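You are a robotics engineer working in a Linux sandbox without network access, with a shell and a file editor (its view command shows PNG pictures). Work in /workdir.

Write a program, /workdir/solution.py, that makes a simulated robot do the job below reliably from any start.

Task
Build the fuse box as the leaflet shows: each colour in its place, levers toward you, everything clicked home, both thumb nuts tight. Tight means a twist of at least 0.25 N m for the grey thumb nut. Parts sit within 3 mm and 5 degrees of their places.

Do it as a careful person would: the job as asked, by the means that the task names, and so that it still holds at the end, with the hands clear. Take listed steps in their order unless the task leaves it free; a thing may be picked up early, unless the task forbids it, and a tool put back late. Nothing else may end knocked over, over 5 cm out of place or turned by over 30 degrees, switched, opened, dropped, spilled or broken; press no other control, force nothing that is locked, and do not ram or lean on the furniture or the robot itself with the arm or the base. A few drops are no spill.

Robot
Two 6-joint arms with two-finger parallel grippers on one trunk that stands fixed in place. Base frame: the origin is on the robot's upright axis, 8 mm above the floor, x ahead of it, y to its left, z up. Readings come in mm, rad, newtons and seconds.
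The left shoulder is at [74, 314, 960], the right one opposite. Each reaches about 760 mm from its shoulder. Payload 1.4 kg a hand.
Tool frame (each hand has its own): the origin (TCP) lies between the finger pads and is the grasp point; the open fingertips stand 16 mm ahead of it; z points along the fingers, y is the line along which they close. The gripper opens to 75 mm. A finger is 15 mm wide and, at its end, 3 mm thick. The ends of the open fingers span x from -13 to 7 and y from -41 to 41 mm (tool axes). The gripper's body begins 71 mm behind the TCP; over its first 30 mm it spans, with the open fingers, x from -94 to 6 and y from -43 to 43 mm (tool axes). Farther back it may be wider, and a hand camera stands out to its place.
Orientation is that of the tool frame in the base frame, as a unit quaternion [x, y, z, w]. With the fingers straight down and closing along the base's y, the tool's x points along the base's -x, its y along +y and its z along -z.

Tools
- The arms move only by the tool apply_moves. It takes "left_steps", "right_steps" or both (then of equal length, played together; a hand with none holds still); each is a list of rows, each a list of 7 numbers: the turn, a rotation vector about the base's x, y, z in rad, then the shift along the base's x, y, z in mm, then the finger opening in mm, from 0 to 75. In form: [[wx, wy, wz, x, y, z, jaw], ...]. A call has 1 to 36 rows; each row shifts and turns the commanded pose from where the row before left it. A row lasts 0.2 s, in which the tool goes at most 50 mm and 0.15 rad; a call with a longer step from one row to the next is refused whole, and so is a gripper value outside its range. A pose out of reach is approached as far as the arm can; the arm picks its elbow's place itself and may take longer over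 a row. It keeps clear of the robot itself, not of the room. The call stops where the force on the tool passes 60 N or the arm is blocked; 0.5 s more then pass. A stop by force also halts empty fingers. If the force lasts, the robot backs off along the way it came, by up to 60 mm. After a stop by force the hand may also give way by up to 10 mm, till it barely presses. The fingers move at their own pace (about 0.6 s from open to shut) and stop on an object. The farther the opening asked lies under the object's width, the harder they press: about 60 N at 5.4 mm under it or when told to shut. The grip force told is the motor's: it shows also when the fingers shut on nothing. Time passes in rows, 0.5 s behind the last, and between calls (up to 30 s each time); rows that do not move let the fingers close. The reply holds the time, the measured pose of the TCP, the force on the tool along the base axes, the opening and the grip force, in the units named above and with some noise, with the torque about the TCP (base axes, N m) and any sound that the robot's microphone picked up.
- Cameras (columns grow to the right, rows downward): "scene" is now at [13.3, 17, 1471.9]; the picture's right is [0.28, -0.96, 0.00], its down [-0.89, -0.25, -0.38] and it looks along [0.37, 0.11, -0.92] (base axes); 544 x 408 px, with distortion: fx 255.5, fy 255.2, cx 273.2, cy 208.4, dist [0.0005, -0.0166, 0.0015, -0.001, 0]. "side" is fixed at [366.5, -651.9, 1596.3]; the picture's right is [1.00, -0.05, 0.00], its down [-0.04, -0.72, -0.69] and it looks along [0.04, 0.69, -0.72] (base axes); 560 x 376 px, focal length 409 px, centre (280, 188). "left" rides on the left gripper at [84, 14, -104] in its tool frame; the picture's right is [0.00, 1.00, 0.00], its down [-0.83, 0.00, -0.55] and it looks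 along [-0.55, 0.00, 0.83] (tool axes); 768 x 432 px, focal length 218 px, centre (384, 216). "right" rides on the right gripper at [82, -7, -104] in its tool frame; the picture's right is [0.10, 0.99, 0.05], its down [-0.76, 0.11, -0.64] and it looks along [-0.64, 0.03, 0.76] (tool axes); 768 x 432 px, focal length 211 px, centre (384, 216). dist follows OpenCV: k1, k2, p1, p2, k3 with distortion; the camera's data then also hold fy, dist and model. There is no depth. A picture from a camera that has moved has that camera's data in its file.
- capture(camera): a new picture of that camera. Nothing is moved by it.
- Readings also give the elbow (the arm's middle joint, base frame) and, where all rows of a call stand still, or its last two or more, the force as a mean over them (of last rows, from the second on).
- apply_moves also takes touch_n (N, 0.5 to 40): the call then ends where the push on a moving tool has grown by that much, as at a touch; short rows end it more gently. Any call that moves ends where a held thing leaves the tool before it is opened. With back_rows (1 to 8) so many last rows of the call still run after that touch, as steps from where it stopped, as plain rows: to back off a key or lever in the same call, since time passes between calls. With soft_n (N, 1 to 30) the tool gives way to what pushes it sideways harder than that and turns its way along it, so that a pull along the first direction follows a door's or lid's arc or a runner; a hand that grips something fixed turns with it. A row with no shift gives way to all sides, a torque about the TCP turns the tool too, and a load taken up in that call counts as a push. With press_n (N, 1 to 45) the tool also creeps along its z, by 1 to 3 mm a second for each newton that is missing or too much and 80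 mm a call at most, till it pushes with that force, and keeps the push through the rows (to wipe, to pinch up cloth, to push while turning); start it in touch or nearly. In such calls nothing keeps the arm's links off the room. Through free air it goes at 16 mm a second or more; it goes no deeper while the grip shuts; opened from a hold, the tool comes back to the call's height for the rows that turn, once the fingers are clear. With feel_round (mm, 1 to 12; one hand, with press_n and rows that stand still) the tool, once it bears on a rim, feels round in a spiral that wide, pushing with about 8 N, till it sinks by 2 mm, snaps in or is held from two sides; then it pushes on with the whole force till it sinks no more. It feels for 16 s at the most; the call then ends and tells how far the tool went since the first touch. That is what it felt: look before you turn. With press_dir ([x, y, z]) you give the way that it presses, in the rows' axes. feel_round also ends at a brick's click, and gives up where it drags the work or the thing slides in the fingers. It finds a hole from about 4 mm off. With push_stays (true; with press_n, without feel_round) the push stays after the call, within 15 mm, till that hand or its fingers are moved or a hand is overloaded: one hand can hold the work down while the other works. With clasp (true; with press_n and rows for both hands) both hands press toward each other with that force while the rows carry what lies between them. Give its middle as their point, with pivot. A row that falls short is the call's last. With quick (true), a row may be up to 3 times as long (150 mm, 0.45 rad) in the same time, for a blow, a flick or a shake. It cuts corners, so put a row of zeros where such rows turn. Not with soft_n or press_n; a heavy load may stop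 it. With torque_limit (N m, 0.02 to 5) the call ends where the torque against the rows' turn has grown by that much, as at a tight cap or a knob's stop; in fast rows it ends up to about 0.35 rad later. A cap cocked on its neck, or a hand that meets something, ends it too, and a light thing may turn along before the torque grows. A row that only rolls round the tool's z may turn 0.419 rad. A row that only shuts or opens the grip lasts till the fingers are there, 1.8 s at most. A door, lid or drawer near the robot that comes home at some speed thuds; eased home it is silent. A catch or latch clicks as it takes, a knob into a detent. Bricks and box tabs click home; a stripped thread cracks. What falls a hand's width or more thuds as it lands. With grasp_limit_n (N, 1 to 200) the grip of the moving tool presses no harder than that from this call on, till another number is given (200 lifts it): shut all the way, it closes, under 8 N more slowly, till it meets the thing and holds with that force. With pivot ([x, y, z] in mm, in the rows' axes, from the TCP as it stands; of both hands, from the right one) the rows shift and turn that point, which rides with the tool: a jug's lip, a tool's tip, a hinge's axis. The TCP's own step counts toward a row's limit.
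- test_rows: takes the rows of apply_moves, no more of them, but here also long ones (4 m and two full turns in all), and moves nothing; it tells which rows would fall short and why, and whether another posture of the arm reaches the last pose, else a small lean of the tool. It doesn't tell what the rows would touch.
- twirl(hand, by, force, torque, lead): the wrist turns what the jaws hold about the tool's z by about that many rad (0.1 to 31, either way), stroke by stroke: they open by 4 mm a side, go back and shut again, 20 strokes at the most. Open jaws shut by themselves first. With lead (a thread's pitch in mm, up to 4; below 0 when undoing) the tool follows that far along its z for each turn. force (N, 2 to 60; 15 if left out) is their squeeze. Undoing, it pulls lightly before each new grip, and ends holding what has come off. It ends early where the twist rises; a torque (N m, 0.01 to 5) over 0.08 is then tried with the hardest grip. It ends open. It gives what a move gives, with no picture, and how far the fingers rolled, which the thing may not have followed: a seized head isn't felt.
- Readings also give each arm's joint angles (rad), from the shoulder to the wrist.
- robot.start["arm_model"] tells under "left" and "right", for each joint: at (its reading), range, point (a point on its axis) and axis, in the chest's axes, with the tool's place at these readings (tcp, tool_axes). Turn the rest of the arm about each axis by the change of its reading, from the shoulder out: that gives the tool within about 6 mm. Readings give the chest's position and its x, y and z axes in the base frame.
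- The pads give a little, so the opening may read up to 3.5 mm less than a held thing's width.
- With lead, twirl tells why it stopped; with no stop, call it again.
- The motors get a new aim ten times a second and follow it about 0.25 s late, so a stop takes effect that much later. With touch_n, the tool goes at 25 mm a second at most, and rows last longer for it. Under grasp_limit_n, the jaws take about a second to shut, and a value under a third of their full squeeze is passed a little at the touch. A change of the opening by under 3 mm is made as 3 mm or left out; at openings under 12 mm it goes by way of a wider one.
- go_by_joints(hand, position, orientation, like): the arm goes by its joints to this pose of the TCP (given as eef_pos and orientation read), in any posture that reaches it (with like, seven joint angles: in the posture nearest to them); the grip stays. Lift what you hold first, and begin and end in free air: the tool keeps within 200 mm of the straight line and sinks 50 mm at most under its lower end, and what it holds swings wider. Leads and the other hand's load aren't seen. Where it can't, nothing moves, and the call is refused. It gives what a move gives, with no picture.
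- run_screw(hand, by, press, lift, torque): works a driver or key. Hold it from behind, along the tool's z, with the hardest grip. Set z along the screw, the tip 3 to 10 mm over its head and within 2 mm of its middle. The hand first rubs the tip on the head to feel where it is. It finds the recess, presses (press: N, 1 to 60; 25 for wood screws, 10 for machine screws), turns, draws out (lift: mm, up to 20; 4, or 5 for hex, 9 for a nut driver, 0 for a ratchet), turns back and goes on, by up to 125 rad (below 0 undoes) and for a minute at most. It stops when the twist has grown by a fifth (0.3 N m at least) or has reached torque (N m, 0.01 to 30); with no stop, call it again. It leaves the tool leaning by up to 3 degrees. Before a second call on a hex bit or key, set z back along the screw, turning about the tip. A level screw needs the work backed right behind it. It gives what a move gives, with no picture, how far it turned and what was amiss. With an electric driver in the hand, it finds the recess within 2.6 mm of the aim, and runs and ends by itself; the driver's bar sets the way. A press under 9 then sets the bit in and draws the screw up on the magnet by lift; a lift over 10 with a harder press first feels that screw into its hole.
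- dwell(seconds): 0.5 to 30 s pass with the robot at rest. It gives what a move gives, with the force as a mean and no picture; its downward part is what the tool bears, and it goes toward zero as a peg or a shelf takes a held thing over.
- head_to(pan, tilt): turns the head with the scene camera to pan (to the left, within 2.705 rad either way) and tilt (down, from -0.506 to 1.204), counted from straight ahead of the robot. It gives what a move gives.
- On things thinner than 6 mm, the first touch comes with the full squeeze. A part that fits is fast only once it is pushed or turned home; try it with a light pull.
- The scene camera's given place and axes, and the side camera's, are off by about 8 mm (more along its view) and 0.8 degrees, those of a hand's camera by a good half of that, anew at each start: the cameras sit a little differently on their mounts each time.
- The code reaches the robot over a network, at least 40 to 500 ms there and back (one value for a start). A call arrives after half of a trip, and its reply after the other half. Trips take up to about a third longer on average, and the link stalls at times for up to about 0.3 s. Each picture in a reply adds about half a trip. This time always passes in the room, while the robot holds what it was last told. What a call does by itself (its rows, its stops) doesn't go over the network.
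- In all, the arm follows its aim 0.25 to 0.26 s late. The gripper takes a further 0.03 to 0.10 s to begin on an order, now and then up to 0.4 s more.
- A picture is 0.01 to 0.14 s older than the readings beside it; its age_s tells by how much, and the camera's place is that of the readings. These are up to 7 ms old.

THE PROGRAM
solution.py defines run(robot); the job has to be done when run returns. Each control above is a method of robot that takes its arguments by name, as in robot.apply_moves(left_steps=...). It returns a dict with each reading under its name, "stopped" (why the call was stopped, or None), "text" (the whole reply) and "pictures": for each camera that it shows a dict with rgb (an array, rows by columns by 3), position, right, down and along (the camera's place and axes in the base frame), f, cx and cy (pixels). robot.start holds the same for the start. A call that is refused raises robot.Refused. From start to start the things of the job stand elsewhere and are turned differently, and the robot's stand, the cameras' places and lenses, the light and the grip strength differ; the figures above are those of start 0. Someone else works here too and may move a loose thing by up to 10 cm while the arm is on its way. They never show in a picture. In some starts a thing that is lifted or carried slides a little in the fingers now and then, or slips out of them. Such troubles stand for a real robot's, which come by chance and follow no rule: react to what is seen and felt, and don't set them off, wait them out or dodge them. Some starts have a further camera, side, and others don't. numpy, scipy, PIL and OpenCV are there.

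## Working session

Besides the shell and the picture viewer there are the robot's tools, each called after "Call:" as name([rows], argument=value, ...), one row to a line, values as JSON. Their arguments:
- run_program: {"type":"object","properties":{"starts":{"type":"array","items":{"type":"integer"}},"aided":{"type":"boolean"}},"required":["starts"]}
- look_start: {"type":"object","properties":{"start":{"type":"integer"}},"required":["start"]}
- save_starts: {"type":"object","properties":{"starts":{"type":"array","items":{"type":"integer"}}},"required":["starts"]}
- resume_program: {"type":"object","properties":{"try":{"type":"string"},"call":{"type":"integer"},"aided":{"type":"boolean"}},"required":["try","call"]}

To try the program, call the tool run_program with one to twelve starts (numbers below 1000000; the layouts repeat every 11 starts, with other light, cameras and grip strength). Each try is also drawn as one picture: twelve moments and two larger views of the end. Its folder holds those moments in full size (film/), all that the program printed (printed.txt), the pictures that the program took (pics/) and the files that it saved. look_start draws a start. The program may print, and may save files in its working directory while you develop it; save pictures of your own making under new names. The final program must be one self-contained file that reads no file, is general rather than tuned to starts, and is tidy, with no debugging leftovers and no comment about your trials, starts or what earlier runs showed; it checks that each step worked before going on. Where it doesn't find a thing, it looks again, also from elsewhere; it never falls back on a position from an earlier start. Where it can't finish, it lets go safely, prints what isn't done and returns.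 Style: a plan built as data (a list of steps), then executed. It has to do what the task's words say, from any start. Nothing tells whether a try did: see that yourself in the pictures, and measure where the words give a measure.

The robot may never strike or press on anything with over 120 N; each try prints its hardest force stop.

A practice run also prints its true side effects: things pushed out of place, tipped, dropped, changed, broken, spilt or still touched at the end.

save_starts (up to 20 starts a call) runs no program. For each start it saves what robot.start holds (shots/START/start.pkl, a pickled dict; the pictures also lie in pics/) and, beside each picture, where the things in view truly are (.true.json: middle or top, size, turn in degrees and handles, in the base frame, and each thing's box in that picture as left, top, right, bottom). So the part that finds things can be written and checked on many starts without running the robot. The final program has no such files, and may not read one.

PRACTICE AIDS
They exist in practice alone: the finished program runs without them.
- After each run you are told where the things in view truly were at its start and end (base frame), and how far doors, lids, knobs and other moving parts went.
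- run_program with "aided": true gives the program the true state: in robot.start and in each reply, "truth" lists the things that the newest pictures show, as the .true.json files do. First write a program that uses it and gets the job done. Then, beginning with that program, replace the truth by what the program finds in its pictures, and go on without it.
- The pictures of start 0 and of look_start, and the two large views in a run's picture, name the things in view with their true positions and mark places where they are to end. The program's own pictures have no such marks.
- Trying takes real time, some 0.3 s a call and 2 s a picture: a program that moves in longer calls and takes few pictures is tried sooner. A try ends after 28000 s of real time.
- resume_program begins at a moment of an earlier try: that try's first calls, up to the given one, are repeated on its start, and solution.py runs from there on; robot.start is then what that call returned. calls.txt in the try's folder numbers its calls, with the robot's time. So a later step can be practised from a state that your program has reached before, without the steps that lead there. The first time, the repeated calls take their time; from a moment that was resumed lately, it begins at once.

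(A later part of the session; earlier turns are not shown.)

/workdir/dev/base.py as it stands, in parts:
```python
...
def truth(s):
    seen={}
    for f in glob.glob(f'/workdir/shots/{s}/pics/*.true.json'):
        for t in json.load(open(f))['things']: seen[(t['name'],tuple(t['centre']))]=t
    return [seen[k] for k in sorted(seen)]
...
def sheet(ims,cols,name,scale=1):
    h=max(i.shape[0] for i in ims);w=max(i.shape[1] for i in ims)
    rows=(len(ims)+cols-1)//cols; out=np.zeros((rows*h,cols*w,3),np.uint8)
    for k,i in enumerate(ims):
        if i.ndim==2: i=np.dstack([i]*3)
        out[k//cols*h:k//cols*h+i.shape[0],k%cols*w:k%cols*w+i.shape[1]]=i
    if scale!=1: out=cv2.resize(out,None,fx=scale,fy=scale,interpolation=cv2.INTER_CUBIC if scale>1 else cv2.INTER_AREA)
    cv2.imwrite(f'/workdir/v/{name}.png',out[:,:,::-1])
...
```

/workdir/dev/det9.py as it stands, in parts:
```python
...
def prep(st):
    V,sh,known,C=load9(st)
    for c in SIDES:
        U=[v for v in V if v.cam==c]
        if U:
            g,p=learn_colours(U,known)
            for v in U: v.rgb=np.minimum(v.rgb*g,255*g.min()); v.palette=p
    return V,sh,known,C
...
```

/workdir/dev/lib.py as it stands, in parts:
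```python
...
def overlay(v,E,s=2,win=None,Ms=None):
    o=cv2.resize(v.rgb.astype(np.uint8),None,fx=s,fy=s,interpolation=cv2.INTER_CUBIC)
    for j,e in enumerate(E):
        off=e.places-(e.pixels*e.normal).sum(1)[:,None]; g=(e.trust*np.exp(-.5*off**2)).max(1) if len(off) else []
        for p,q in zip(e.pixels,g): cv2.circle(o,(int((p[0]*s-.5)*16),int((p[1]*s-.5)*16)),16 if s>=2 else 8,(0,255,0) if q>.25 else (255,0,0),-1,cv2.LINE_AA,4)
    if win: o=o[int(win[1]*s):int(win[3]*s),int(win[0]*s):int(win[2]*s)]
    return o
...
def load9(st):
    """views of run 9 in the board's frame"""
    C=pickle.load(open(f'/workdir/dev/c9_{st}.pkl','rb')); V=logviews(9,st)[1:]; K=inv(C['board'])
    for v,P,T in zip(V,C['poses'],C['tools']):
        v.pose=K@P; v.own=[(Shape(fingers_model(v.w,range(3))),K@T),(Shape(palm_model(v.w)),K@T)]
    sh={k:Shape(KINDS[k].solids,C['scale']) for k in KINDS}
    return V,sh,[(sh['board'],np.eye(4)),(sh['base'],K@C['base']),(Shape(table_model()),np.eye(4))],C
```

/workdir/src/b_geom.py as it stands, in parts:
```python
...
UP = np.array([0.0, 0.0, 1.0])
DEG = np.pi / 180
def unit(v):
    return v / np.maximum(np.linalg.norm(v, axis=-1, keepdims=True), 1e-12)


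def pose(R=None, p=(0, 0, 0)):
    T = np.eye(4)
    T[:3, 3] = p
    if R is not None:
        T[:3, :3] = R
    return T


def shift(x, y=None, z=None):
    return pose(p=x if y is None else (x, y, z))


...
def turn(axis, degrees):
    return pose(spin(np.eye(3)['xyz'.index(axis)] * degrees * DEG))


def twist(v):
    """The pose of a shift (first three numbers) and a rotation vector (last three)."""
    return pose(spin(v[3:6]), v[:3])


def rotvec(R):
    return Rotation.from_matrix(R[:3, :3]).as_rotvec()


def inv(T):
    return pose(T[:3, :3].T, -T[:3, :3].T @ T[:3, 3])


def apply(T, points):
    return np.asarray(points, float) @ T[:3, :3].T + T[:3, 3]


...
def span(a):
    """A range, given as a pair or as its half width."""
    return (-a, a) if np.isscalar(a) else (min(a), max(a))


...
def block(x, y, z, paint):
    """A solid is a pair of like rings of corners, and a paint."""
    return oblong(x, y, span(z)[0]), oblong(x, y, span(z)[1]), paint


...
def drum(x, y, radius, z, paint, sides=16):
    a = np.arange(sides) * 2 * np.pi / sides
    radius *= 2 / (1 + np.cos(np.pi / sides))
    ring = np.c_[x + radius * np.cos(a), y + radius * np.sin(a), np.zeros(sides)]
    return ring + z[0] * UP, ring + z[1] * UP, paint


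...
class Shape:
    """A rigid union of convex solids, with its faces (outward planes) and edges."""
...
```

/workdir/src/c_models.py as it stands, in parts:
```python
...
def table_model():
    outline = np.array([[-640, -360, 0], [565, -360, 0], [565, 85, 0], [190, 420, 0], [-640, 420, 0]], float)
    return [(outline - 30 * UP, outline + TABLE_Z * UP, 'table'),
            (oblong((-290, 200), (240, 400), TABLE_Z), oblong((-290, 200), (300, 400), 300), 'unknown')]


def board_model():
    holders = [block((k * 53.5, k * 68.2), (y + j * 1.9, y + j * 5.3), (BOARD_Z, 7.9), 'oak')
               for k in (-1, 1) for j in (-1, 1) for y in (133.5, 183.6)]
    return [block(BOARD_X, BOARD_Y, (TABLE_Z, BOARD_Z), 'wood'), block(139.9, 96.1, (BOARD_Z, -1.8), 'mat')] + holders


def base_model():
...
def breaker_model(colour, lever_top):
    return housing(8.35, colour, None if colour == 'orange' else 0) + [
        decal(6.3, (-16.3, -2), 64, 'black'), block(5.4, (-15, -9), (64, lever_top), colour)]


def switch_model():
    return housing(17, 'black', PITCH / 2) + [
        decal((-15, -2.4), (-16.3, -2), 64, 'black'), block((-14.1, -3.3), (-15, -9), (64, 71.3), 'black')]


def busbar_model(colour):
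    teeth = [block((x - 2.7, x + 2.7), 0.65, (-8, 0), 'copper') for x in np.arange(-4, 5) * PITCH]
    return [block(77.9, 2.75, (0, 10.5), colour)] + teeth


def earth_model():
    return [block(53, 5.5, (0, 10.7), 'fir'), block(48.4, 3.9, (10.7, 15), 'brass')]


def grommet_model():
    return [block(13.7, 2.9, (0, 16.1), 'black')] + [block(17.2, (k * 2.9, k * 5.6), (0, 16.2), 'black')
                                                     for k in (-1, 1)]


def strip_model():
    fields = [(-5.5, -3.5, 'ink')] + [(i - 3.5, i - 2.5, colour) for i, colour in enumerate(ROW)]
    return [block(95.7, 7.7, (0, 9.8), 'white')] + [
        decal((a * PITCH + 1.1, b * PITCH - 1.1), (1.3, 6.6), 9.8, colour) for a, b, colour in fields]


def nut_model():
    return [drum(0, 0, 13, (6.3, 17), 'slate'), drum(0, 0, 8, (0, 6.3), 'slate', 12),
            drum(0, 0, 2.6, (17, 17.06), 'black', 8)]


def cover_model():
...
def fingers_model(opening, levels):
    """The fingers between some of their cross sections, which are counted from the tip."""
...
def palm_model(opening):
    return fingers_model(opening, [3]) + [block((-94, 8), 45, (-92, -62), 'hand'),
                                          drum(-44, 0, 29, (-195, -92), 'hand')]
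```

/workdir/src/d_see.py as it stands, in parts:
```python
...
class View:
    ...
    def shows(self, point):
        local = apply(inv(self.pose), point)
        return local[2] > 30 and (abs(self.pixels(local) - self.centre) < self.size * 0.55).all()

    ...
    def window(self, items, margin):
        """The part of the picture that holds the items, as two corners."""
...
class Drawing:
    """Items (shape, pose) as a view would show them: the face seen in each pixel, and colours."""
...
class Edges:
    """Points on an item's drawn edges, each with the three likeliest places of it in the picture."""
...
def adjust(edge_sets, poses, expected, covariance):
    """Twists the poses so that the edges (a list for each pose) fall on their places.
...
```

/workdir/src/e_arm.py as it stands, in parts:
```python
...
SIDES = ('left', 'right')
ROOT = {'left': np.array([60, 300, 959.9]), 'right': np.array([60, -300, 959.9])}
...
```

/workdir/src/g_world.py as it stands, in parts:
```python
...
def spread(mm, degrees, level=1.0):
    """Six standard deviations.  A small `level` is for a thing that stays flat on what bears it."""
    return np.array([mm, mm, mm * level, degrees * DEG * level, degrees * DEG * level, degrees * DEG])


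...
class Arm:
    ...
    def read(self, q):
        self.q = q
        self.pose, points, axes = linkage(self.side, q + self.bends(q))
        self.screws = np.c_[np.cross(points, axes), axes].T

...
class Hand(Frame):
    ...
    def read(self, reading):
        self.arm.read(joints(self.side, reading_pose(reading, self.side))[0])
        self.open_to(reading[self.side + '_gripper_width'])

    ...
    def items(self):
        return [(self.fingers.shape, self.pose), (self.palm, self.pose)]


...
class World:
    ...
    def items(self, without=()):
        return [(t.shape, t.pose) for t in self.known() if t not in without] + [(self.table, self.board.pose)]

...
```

```bash
cd /workdir && export OMP_NUM_THREADS=1 && cat > /tmp/a.py <<'E'
exec(open('/workdir/dev/lib.py').read())
for st in range(11):
    C=pickle.load(open(f'/workdir/dev/c9_{st}.pkl','rb')); F=pickle.load(open(f'/workdir/dev/f9_{st}.pkl','rb')); tr=truth(st); B=C['board']
    o=[]
    for k,n in (('blue busbar','blue comb'),('brown busbar','brown comb'),('switch','resid'),('cover','fuse box cover')):
        t=[q for q in tr if q['name'].startswith(n)][0]; c=np.array(t['centre']); T=[f[1] for f in F if f[0]==k]
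        if not T: o.append(k+' ?'); continue
        K=T[0]; T=B@K
        if 'bus' in k:
            d=unit(T[:3,0]*[1,1,0]); nrm=np.cross(UP,d)
            o.append(f"{k[:2]} t{t['tilt']:.0f} kit({K[0,3]:.0f},{K[1,3]:.0f}) yaw{(np.degrees(np.arctan2(K[1,0],K[0,0]))+90)%180-90:.0f} {'' if t['tilt']<45 else 'teeth near' if K[1,2]>0 else 'teeth far'} "+' '.join(f"{h[0]}:{abs((c-ROOT[h])@nrm):.0f}/{abs((c-ROOT[h])@d):.0f}" for h in SIDES))
        elif k=='switch':
            r=(c-ROOT['left'])[:2]; o.append(f"sw r{np.linalg.norm(r):.0f} nose{(np.degrees(np.arctan2(T[1,2],T[0,2])-np.arctan2(r[1],r[0]))+180)%360-180:.0f} xup{T[2,0]:.0f}")
        else: o.append('cover '+' '.join(f"{np.linalg.norm((c-ROOT[h])[:2]):.0f}" for h in SIDES))
    nuts=[min(np.linalg.norm((B@f[1])[:2,3]-ROOT[h][:2]) for h in SIDES) for f in F if f[0]=='nut']
    print(st,'J1 in kit',*[apply(inv(B),ROOT[h])[:2].round() for h in SIDES],' | '.join(o),'nuts',np.round(nuts))
E
python3 /tmp/a.py
```

```text
0 J1 in kit [-210. -381.] [ 375. -512.] bl t90 kit(-163,165) yaw-11 teeth far l:528/44 r:545/644 | br t4 kit(-6,142) yaw15  l:440/319 r:714/215 | sw r572 nose160 xup1 | cover 675 601 nuts [538. 583.]
1 J1 in kit [-141. -380.] [ 450. -487.] bl t3 kit(18,193) yaw4  l:556/200 r:706/381 | br t90 kit(-161,222) yaw3 teeth far l:599/6 r:733/579 | sw r567 nose-16 xup1 | cover 661 619 nuts [531. 562.]
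2 J1 in kit [-245. -346.] [ 339. -484.] bl t90 kit(-241,132) yaw4 teeth far l:484/37 r:658/538 | br t0 kit(0,137) yaw-0  l:490/248 r:628/336 | sw r519 nose-64 xup1 | cover 685 587 nuts [535. 603.]
3 J1 in kit [-328. -501.] [ 260. -382.] blue busbar ? | brown busbar ? | sw r681 nose1 xup-1 | cover 837 501 nuts [695. 675.]
4 J1 in kit [-336. -420.] [ 261. -482.] bl t0 kit(-1,182) yaw0  l:603/318 r:666/279 | br t0 kit(-1,132) yaw0  l:554/318 r:616/278 | sw r590 nose96 xup1 | cover 792 600 nuts [641. 591.]
5 J1 in kit [-347. -470.] [ 247. -387.] bl t90 kit(-17,226) yaw0 teeth far l:685/357 r:604/238 | br t90 kit(-57,158) yaw0 teeth far l:619/313 r:538/282 | sw r592 nose158 xup1 | cover 843 484 nuts [673. 635.]
6 J1 in kit [-306. -375.] [ 283. -491.] bl t0 kit(1,190) yaw-0  l:575/303 r:688/286 | br t4 kit(15,146) yaw-8  l:570/240 r:599/359 | sw r555 nose150 xup1 | cover 773 617 nuts [533. 568.]
7 J1 in kit [-297. -396.] [ 302. -435.] bl t90 kit(130,221) yaw1 teeth near l:605/454 r:651/144 | br t0 kit(1,128) yaw-0  l:522/311 r:556/288 | sw r558 nose-159 xup1 | cover 753 525 nuts [572. 565.]
8 J1 in kit [-119. -382.] [ 476. -463.] bl t0 kit(1,188) yaw0  l:571/133 r:652/462 | br t0 kit(-40,142) yaw-14  l:534/36 r:472/632 | sw r532 nose117 xup1 | cover 669 579 nuts [561. 572.]
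9 J1 in kit [-164. -390.] [ 424. -509.] bl t90 kit(95,205) yaw-1 teeth near l:601/209 r:714/380 | br t90 kit(49,157) yaw5 teeth far l:524/250 r:696/325 | sw r583 nose-16 xup1 | cover 665 632 nuts [566. 561.]
10 J1 in kit [-299. -416.] [ 300. -447.] bl t0 kit(0,189) yaw0  l:610/301 r:644/298 | br t7 kit(-21,138) yaw-16  l:614/115 r:482/471 | sw r585 nose80 xup1 | cover 796 570 nuts [597. 602.]
```

```bash
cd /workdir && export OMP_NUM_THREADS=1 && cat > /tmp/a.py <<'E'
__name__='x'; exec(open('/workdir/dev/det9.py').read())
V,sh,known,C=prep(4)
def tri2(obs):
    A=np.zeros((3,3));b=np.zeros(3)
    for i,uv in obs:
        v=V[i-1]; d=unit(v.pose[:3,:3]@np.r_[(v.size-np.array(uv)-.5-v.centre)/v.f,1]);M=np.eye(3)-np.outer(d,d);A+=M;b+=M@v.pose[:3,3]
    return np.linalg.solve(A,b)
print(tri2([(6,(427,287)),(7,(367,268)),(1,(153,321)),(8,(221,355))]),tri2([(6,(657,285)),(7,(601,336))]),tri2([(6,(633,134)),(7,(643,167))]))
for st in (0,11,22,33,44,1001,5,16,27,7,77777): print(st,[(t['centre'],t['yaw']) for t in truth(st) if 'cover' in t['name'] or 'blue comb' in t['name']])
E
python3 /tmp/a.py
```

```text
[-253.511  238.742   -6.989] [166.067 245.493 -12.606] [121.969 349.228 243.555]
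0 [([587.0, 359.0, 744.0], 92.0), ([619.0, -78.0, 770.0], 101.0)]
11 [([587.0, 359.0, 744.0], 92.0), ([619.0, -78.0, 770.0], 101.0)]
22 [([588.0, 359.0, 744.0], 92.0), ([619.0, -77.0, 770.0], 101.0)]
33 [([588.0, 359.0, 744.0], 92.0), ([619.0, -78.0, 770.0], 101.0)]
44 [([588.0, 359.0, 744.0], 92.0), ([619.0, -78.0, 770.0], 101.0)]
1001 [([588.0, 359.0, 744.0], 92.0), ([619.0, -78.0, 770.0], 101.0)]
5 [([691.0, -146.0, 739.0], -100.0), ([534.0, -397.0, 773.0], 79.0)]
16 [([678.0, -143.0, 746.0], -104.0), ([534.0, -397.0, 773.0], 79.0)]
27 [([693.0, -148.0, 739.0], -98.0), ([534.0, -397.0, 773.0], 79.0)]
7 [([698.0, -106.0, 739.0], 92.0), ([582.0, -243.0, 773.0], 95.0)]
77777 [([700.0, -107.0, 739.0], 93.0), ([582.0, -243.0, 773.0], 95.0)]
```

```bash
cd /workdir && export OMP_NUM_THREADS=1 && cat > /tmp/a.py <<'E'
__name__='x'; exec(open('/workdir/dev/det9.py').read())
ims=[]
for st in (4,5,7,9,10):
    V,sh,known,C=prep(st); known[2]=(Shape(table_model()[:1]),np.eye(4)); F=pickle.load(open(f'/workdir/dev/f9_{st}.pkl','rb')); known+=[(sh[k],T) for k,T in F]
    best=[]
    for w in (200,205,210,215,220):
      for h in (w*1.414,):
        shape=Shape([block(w,(0,2),(0,h),'white')]); T=shift(-44,242,-11)@turn('x',-22)
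        for reach in (12,12,8,5,3,2):
            sets=[Edges(Drawing(v,[(shape,T)]+known+v.own,v.window([(shape,T)],8),fine=1),0,reach) for v in V if v.shows(apply(T,shape.middle))]
            x,_,s=adjust([[e for e in sets if len(e.points)]],[T],np.zeros(6),np.diag(spread(10,3)**2)); T=T@twist(x)
        best.append((s[0],w,T,shape))
    s,w,T,shape=max(best,key=lambda b:b[0]); print(st,C['scale'],[round(b[0],2) for b in best],T[:3,3],np.degrees(rotvec(T)))
    for v in (V[6],V[14]): ims.append(overlay(v,[Edges(Drawing(v,[(shape,T)]+known+v.own),0,2)],1)[::-1,::-1])
sheet(ims[:6],2,'a')
E
python3 /tmp/a.py
```

```text
4 0.9851643295033423 [np.float64(0.36), np.float64(0.44), np.float64(0.42), np.float64(0.13), np.float64(0.1)] [-50.181 238.169  -6.592] [-29.368   0.162   0.345]
5 0.9600690212043493 [np.float64(0.38), np.float64(0.38), np.float64(0.12), np.float64(0.12), np.float64(0.16)] [-45.328 241.437 -10.957] [-29.333  -0.109   1.919]
7 0.9624905707139246 [np.float64(0.45), np.float64(0.45), np.float64(0.35), np.float64(0.13), np.float64(0.08)] [-51.692 239.044  -9.232] [-30.435   0.048  -0.38 ]
9 0.9736115422949039 [np.float64(0.31), np.float64(0.32), np.float64(0.4), np.float64(0.43), np.float64(0.29)] [-55.042 227.     -8.467] [-30.054   0.114  -0.832]
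10 1.023137316066595 [np.float64(0.39), np.float64(0.3), np.float64(0.31), np.float64(0.29), np.float64(0.31)] [-18.984 248.304  -6.521] [-30.226   0.064   0.373]
```

View /workdir/v/a.png

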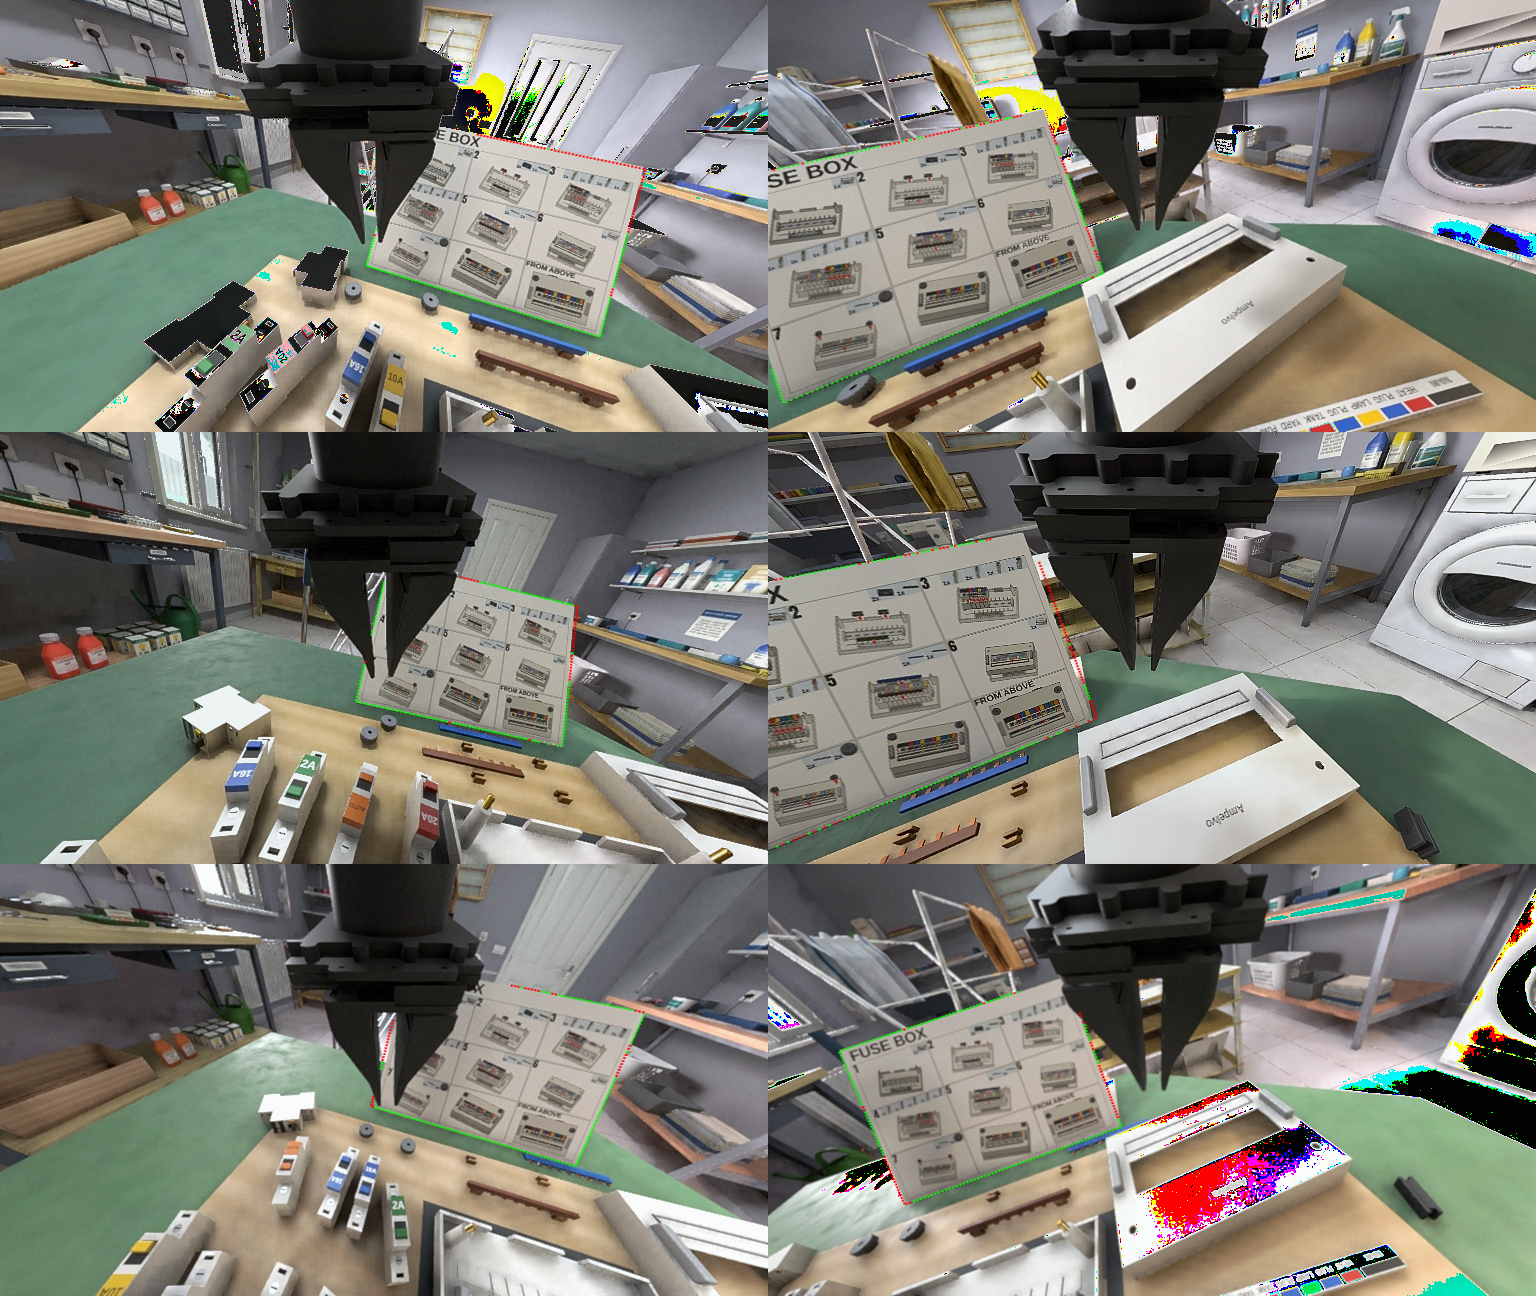

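```bash
cd /workdir && export OMP_NUM_THREADS=1 && cat > src/c2_kinds.py <<'E'


@dataclass
class Patch:
    """A box on a part whose two sides along `axis` can be pinched."""
    axis: str
    x: object
    y: object
    z: object
    cost: float = 0.0
    tilts: tuple = (0,)     # degrees by which the closing line may be off that axis


@dataclass
class Kind:
    solids: list
    count: int = 1
    paints: tuple = ()      # the colours that it is sought by
    rests: tuple = ()       # the ways in which it can lie, upright first
    twins: tuple = ()       # the turns that leave it as it was
    patches: tuple = ()
    heft: float = 0.01      # cost for each mm that it is held off its middle


UPRIGHT = (np.eye(4),)
HALF_TURN = UPRIGHT + (turn('z', 180),)
ROLLED = UPRIGHT + (turn('x', 90), turn('x', 180))


def device_kind(solids, count, paint, half):
    patches = [Patch('y', half, 21.6, (42.6, 64)), Patch('x', half, 21.6, (40, 64), 0.5),
               Patch('x', half, 43.5, (5, 42.6), 1)]
    patches += [Patch('z', half, (k * 21.6, k * 43.5), (0, 42.6), 1) for k in (-1, 1)]
    return Kind(solids, count, (paint,), UPRIGHT + (turn('y', 90), turn('y', -90)), UPRIGHT, patches, 0.02)


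def busbar_kind(colour):
    teeth = np.arange(-4, 5) * PITCH
    patches = [Patch('y', 77.9, 2.75, (0, 10.5), 0, (0, -12, 12, -24, 24))]
    patches += [Patch('z', (x - 6, x + 6), 2.75, (-8, 10.5), 1, (0, -10, 10)) for x in teeth[[0, 1, 7, 8]]]
    patches += [Patch('x', (x - 2.7, x + PITCH + 2.7), 2.75, (-9, 0), 4) for x in teeth[[0, 3, 7]]]
    return Kind(busbar_model(colour), 1, (colour,), ROLLED, HALF_TURN, patches)


KINDS = {
    'board': Kind(board_model()),
    'base': Kind(base_model()),
    'cover': Kind(cover_model(), 1, ('white',), UPRIGHT, UPRIGHT,
                  [Patch('x', (k * 109.2, k * 119.5), (-38.1, 12.7), (42.9, 57)) for k in (-1, 1)], 0.03),
    'strip': Kind(strip_model(), 1, ('red', 'yellow'), ROLLED[:2] + (turn('x', -90),), UPRIGHT,
                  [Patch('y', 95.7, 7.7, (0, 9.8)), Patch('y', 95.7, 7.7, (3, 9.8)), Patch('z', 95.7, 7.7, (0, 9.8))]),
    **{colour: device_kind(breaker_model(colour, top), ROW.count(colour), colour, 8.35)
       for colour, top in dict(blue=69.6, red=70.6, yellow=68.6, green=67.6, orange=66.7).items()},
    'blue busbar': busbar_kind('blue'),
    'brown busbar': busbar_kind('brown'),
    'earth bar': Kind(earth_model(), 1, ('fir',), ROLLED, HALF_TURN,
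                      [Patch('y', 53, 5.5, (0, 10.7)), Patch('z', 48.4, 5.5, (0, 15))]),
    'grommet': Kind(grommet_model(), 2, ('black',), ROLLED[:2],
                    HALF_TURN + tuple(shift(0, 0, 16.2) @ turn(axis, 180) for axis in 'xy'),
                    [Patch(axis, 17.2, 5.6, (0, 16.2), cost) for axis, cost in dict(y=0, x=1.5, z=1).items()]),
    'switch': device_kind(switch_model(), 1, 'white', 17),
    'nut': Kind(nut_model(), 2, ('slate',), ROLLED[::2], tuple(turn('z', a) for a in range(0, 360, 30)),
                [Patch('y', 7, 13, (6.3, 17))], 0.1),
}
E
cat > src/h_plan.py <<'E'


# --------------------------------------------------------------------------------------------
# Free space, grasps and routes
# --------------------------------------------------------------------------------------------

def skin(solids, spacing):
    """Points all over the faces of some solids."""
    points = []
    for low, high, _ in solids:
        sides = [(low[i - 1], low[i], high[i], high[i - 1]) for i in range(len(low))]
        for a, b, c, d in sides + [ring[::len(ring) // 4] for ring in (low, high)]:
            u, v = (np.linspace(0, 1, int(np.linalg.norm(ends, axis=1).max() / spacing) + 2)
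                    for ends in ([b - a, c - d], [d - a, c - b]))
            u, v = u[:, None, None], v[:, None]
            points.append(((a + u * (b - a)) * (1 - v) + (d + u * (c - d)) * v).reshape(-1, 3))
    return np.unique(np.vstack(points).round(1), axis=0).astype(np.float32)


@cache
def hand_points():
    """Groups of points on a shut hand: where, how they move with the opening, and which margins they want."""
    body = palm_model(0)[2:] + [block((68, 97), 24, (-122, -88), 'hand'), drum(-44, 0, 42, (-205, -130), 'hand', 8)]
    groups = [(skin(fingers_model(0, [0]), 3), 0.5, (0, 1, 2)), (skin(fingers_model(0, [1]), 5), 0.5, (0, 1, 2)),
              (skin(fingers_model(0, [2, 3]), 10), 0.5, (2, 3, 3)), (skin(body, 16), 0, (3, 4, 4))]
    return [(points.T, np.sign(points[:, 1]) * np.float32(rate), margins) for points, rate, margins in groups]


class Relief:
    """The heights of some items over a grid of 1 mm, grown by each of several margins (aside, up)."""
    MARGINS = ((1, 0), (2, 0), (4, 0), (8, 8), (16, 16))

    def __init__(self, items, frame):
        self.into = inv(frame)
        corners = np.vstack([apply(self.into @ T, shape.corners) for shape, T in items])
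        self.into = shift(*(20 - np.floor(corners.min(0)[:2])), 0) @ self.into
        heights = np.full((np.ptp(corners, axis=0)[:2] + 42).astype(int), -1e4, np.float32)
        for shape, T in items:
            corners, planes = apply(self.into @ T, shape.corners), shape.planes @ inv(self.into @ T)
            for s in range(len(shape.solids)):
                self._raise(heights, corners[slice(*shape.first_corner[s:s + 2])],
                            planes[slice(*shape.first_face[s:s + 2])])
        self.grown = [cv2.dilate(heights, np.ones((2 * aside + 1,) * 2, np.uint8)) + up for aside, up in self.MARGINS]

    @staticmethod
    def _raise(heights, corners, planes):
        (x0, y0, _), (x1, y1, _) = corners.min(0).astype(int), corners.max(0).astype(int) + 2
        x, y = np.ogrid[x0:x1, y0:y1]
        outline = cv2.convexHull(corners[:, :2].astype(np.float32))[:, 0]
        top = np.full((x1 - x0, y1 - y0), corners[:, 2].max(), np.float32)
        for a, b, c, d in planes[planes[:, 2] > 0.2]:
            np.minimum(top, -a / c * x - (b * y + d) / c, out=top)
        for (ax, ay), (bx, by) in zip(outline, np.roll(outline, -1, 0)):
            top[(bx - ax) * (y - ay) < (by - ay) * (x - ax)] = -1e4
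        np.maximum(heights[x0:x1, y0:y1], top, out=heights[x0:x1, y0:y1])

    def _over(self, points, margins):
        """For each margin, the least height over it of each set of points (pose, axis, point)."""
        rows, columns = self.grown[0].shape
        x, y = (np.clip(points[:, k] + 0.5, 0, top - 1).astype(np.int32) for k, top in enumerate((rows, columns)))
        cell = x * columns + y
        return [(points[:, 2] - self.grown[m].take(cell)).min(1) for m in margins]

    def over(self, poses, points, margin):
        M = self.into @ poses
        return self._over(M[:, :3, :3] @ points.T + M[:, :3, 3:], [margin])[0]

    def cost(self, poses, openings, least=0):
        """How tight it is for a hand at each pose: zero if it is well clear, infinite if it would touch."""
        M, openings = (self.into @ poses)[:, :3].astype(np.float32), np.broadcast_to(np.float32(openings), len(poses))
        cost = np.zeros(len(poses))
        for points, rate, margins in hand_points():
            left = np.flatnonzero(np.isfinite(cost))
            places = M[left, :, :3] @ points + M[left, :, 3:] + (M[left, :, 1] * openings[left, None])[..., None] * rate
            touch, tight, near = self._over(places, [max(m, least) for m in margins])
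            cost[left] += np.where(touch < 0, np.inf, 1.5 * (tight < 0) + 0.7 * (near < 0))
        return cost


TIP = 14.8
PAD = np.array([[-5.9, TIP], [5.8, TIP], [7.6, 1.8], [-17.5, 1.8]])     # its outline in the tool's x and z
PAD_MIDDLE = np.array([-1.5, 0, 8.5])


class Grasps:
    """The ways to hold a kind of part: tool poses in its frame, with widths, openings and costs."""

    def __init__(self, kind, scale):
        self.shape = Shape(kind.solids, scale)
        found = [grasp for patch in kind.patches for grasp in self._on_patch(patch, scale)]
        self.poses, self.widths, self.openings, self.tilts, self.costs = map(np.array, zip(*found))
        self.points = self.poses[:, :3] @ [*PAD_MIDDLE, 1]
        self.costs += kind.heft * np.linalg.norm(self.points - self.shape.middle, axis=1)

    @staticmethod
    def _on_patch(patch, scale):
        ranges = np.array([span(patch.x), span(patch.y), span(patch.z)]) * scale
        axis = 'xyz'.index(patch.axis)
        plane, width = [(axis + 1) % 3, (axis + 2) % 3], np.ptp(ranges[axis])
        pad = np.mgrid[-17:8, -0.5:TIP:1].reshape(2, -1).T
        pad = pad[(pad[:, 0] > 0.9 * pad[:, 1] - 19.1) & (pad[:, 0] < 7.9 - 0.14 * pad[:, 1])]
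        for angle, sign in itertools.product(np.arange(24) * 15 * DEG, (-1, 1)):
            y, z = sign * np.eye(3)[axis], [np.cos(angle), np.sin(angle)] @ np.eye(3)[plane]
            R = np.c_[np.cross(y, z), y, z]
            choices = []
            for k in plane:
                size, ahead = np.ptp(ranges[k]), np.sign(z[k])
                count = 1 if size < 36 else 3 if size < 90 else 7
                spots = ranges[k].mean() + (np.arange(count) - count // 2) * (size - 16) / max(count - 1, 1)
                choices.append(list(spots - R[k] @ PAD_MIDDLE))
                if size < 36 and abs(z[k]) > 0.2:
                    lead = (ahead * PAD @ R[k, ::2]).max()
                    depths = [size - 0.7, size - 2.5] if size < 15 else [7, 11, 15]
                    choices[-1] += [ranges[k].mean() + ahead * (depth - size / 2 - lead) for depth in depths]
            for place in itertools.product(*choices):
                on = pad @ R[plane][:, ::2].T + place
                on = on[((on > ranges[plane, 0]) & (on < ranges[plane, 1])).all(1)]
                if len(on) >= min(70, 0.3 * np.ptp(ranges[plane], axis=1).prod(), 5 * np.ptp(ranges[plane], axis=1).min()):
                    G = pose(R, ranges.mean(1))
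                    G[plane, 3] = place
                    centre = G[:3, 3].copy()
                    centre[plane] = on.mean(0)
                    for tilt in patch.tilts:
                        yield (shift(centre) @ turn('x', tilt) @ shift(-centre) @ G, width,
                               max(width + 9 + abs(tilt) / 2, 15), tilt, patch.cost + 150 / len(on) + abs(tilt) / 4)

    @cache
    def _open(self, up):
        R = pose(Rotation.align_vectors([UP], [up])[0].as_matrix())
        return np.isfinite(Relief([(self.shape, R)], np.eye(4)).cost(R @ self.poses, self.openings))

    def open_at(self, T):
        """Which grasps can be reached from above, as far as the part itself goes, when it has this pose."""
        k = np.argmax(abs(T[2, :3]))
        return self._open(tuple(np.eye(3)[k] * np.sign(T[2, k]))) & (self.poses[:, :3, 2] @ T[2, :3] < -0.2)


@cache
def grasps_of(kind, scale):
    return Grasps(KINDS[kind], scale)
E
cat > /tmp/a.py <<'E'
exec(open('/workdir/dev/lib.py').read())
print([p.shape for p,_,_ in hand_points()])
for k in ['cover','strip','blue','blue busbar','earth bar','grommet','switch','nut']:
    t=time.time(); g=grasps_of(k,1.0); t1=time.time(); print(k,len(g.poses),round(t1-t,2),[g.open_at(R).sum() for R in KINDS[k].rests],round(time.time()-t1,2),g.costs.min().round(1),np.median(g.costs).round(1))
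V,sh,known,C=load9(4); known+=[(sh[k],T) for k,T in pickle.load(open('dev/f9_4.pkl','rb'))]
t=time.time(); R=Relief(known,np.eye(4)); print(time.time()-t)
sheet([np.clip((R.grown[0].T[::-1][150:650,150:1200]+15)*2.8,0,255).astype(np.uint8)],1,'a')
E
python3 /tmp/a.py
```

```text
[(3, 352), (3, 304), (3, 455), (3, 530)]
cover 816 0.06 [np.int64(216)] 0.01 4.0 4.3
strip 2948 0.18 [np.int64(620), np.int64(386), np.int64(386)] 0.12 0.5 1.7
blue 2296 0.18 [np.int64(616), np.int64(329), np.int64(329)] 0.06 0.9 2.3
blue busbar 8244 0.29 [np.int64(1738), np.int64(1020), np.int64(1832)] 0.33 0.7 6.7
earth bar 1896 0.11 [np.int64(404), np.int64(412), np.int64(412)] 0.05 0.6 1.3
grommet 1228 0.09 [np.int64(406), np.int64(370)] 0.03 0.5 2.3
switch 2320 0.17 [np.int64(616), np.int64(332), np.int64(332)] 0.06 0.8 2.3
nut 348 0.02 [np.int64(168), np.int64(168)] 0.01 1.3 2.0
0.036514997482299805
```

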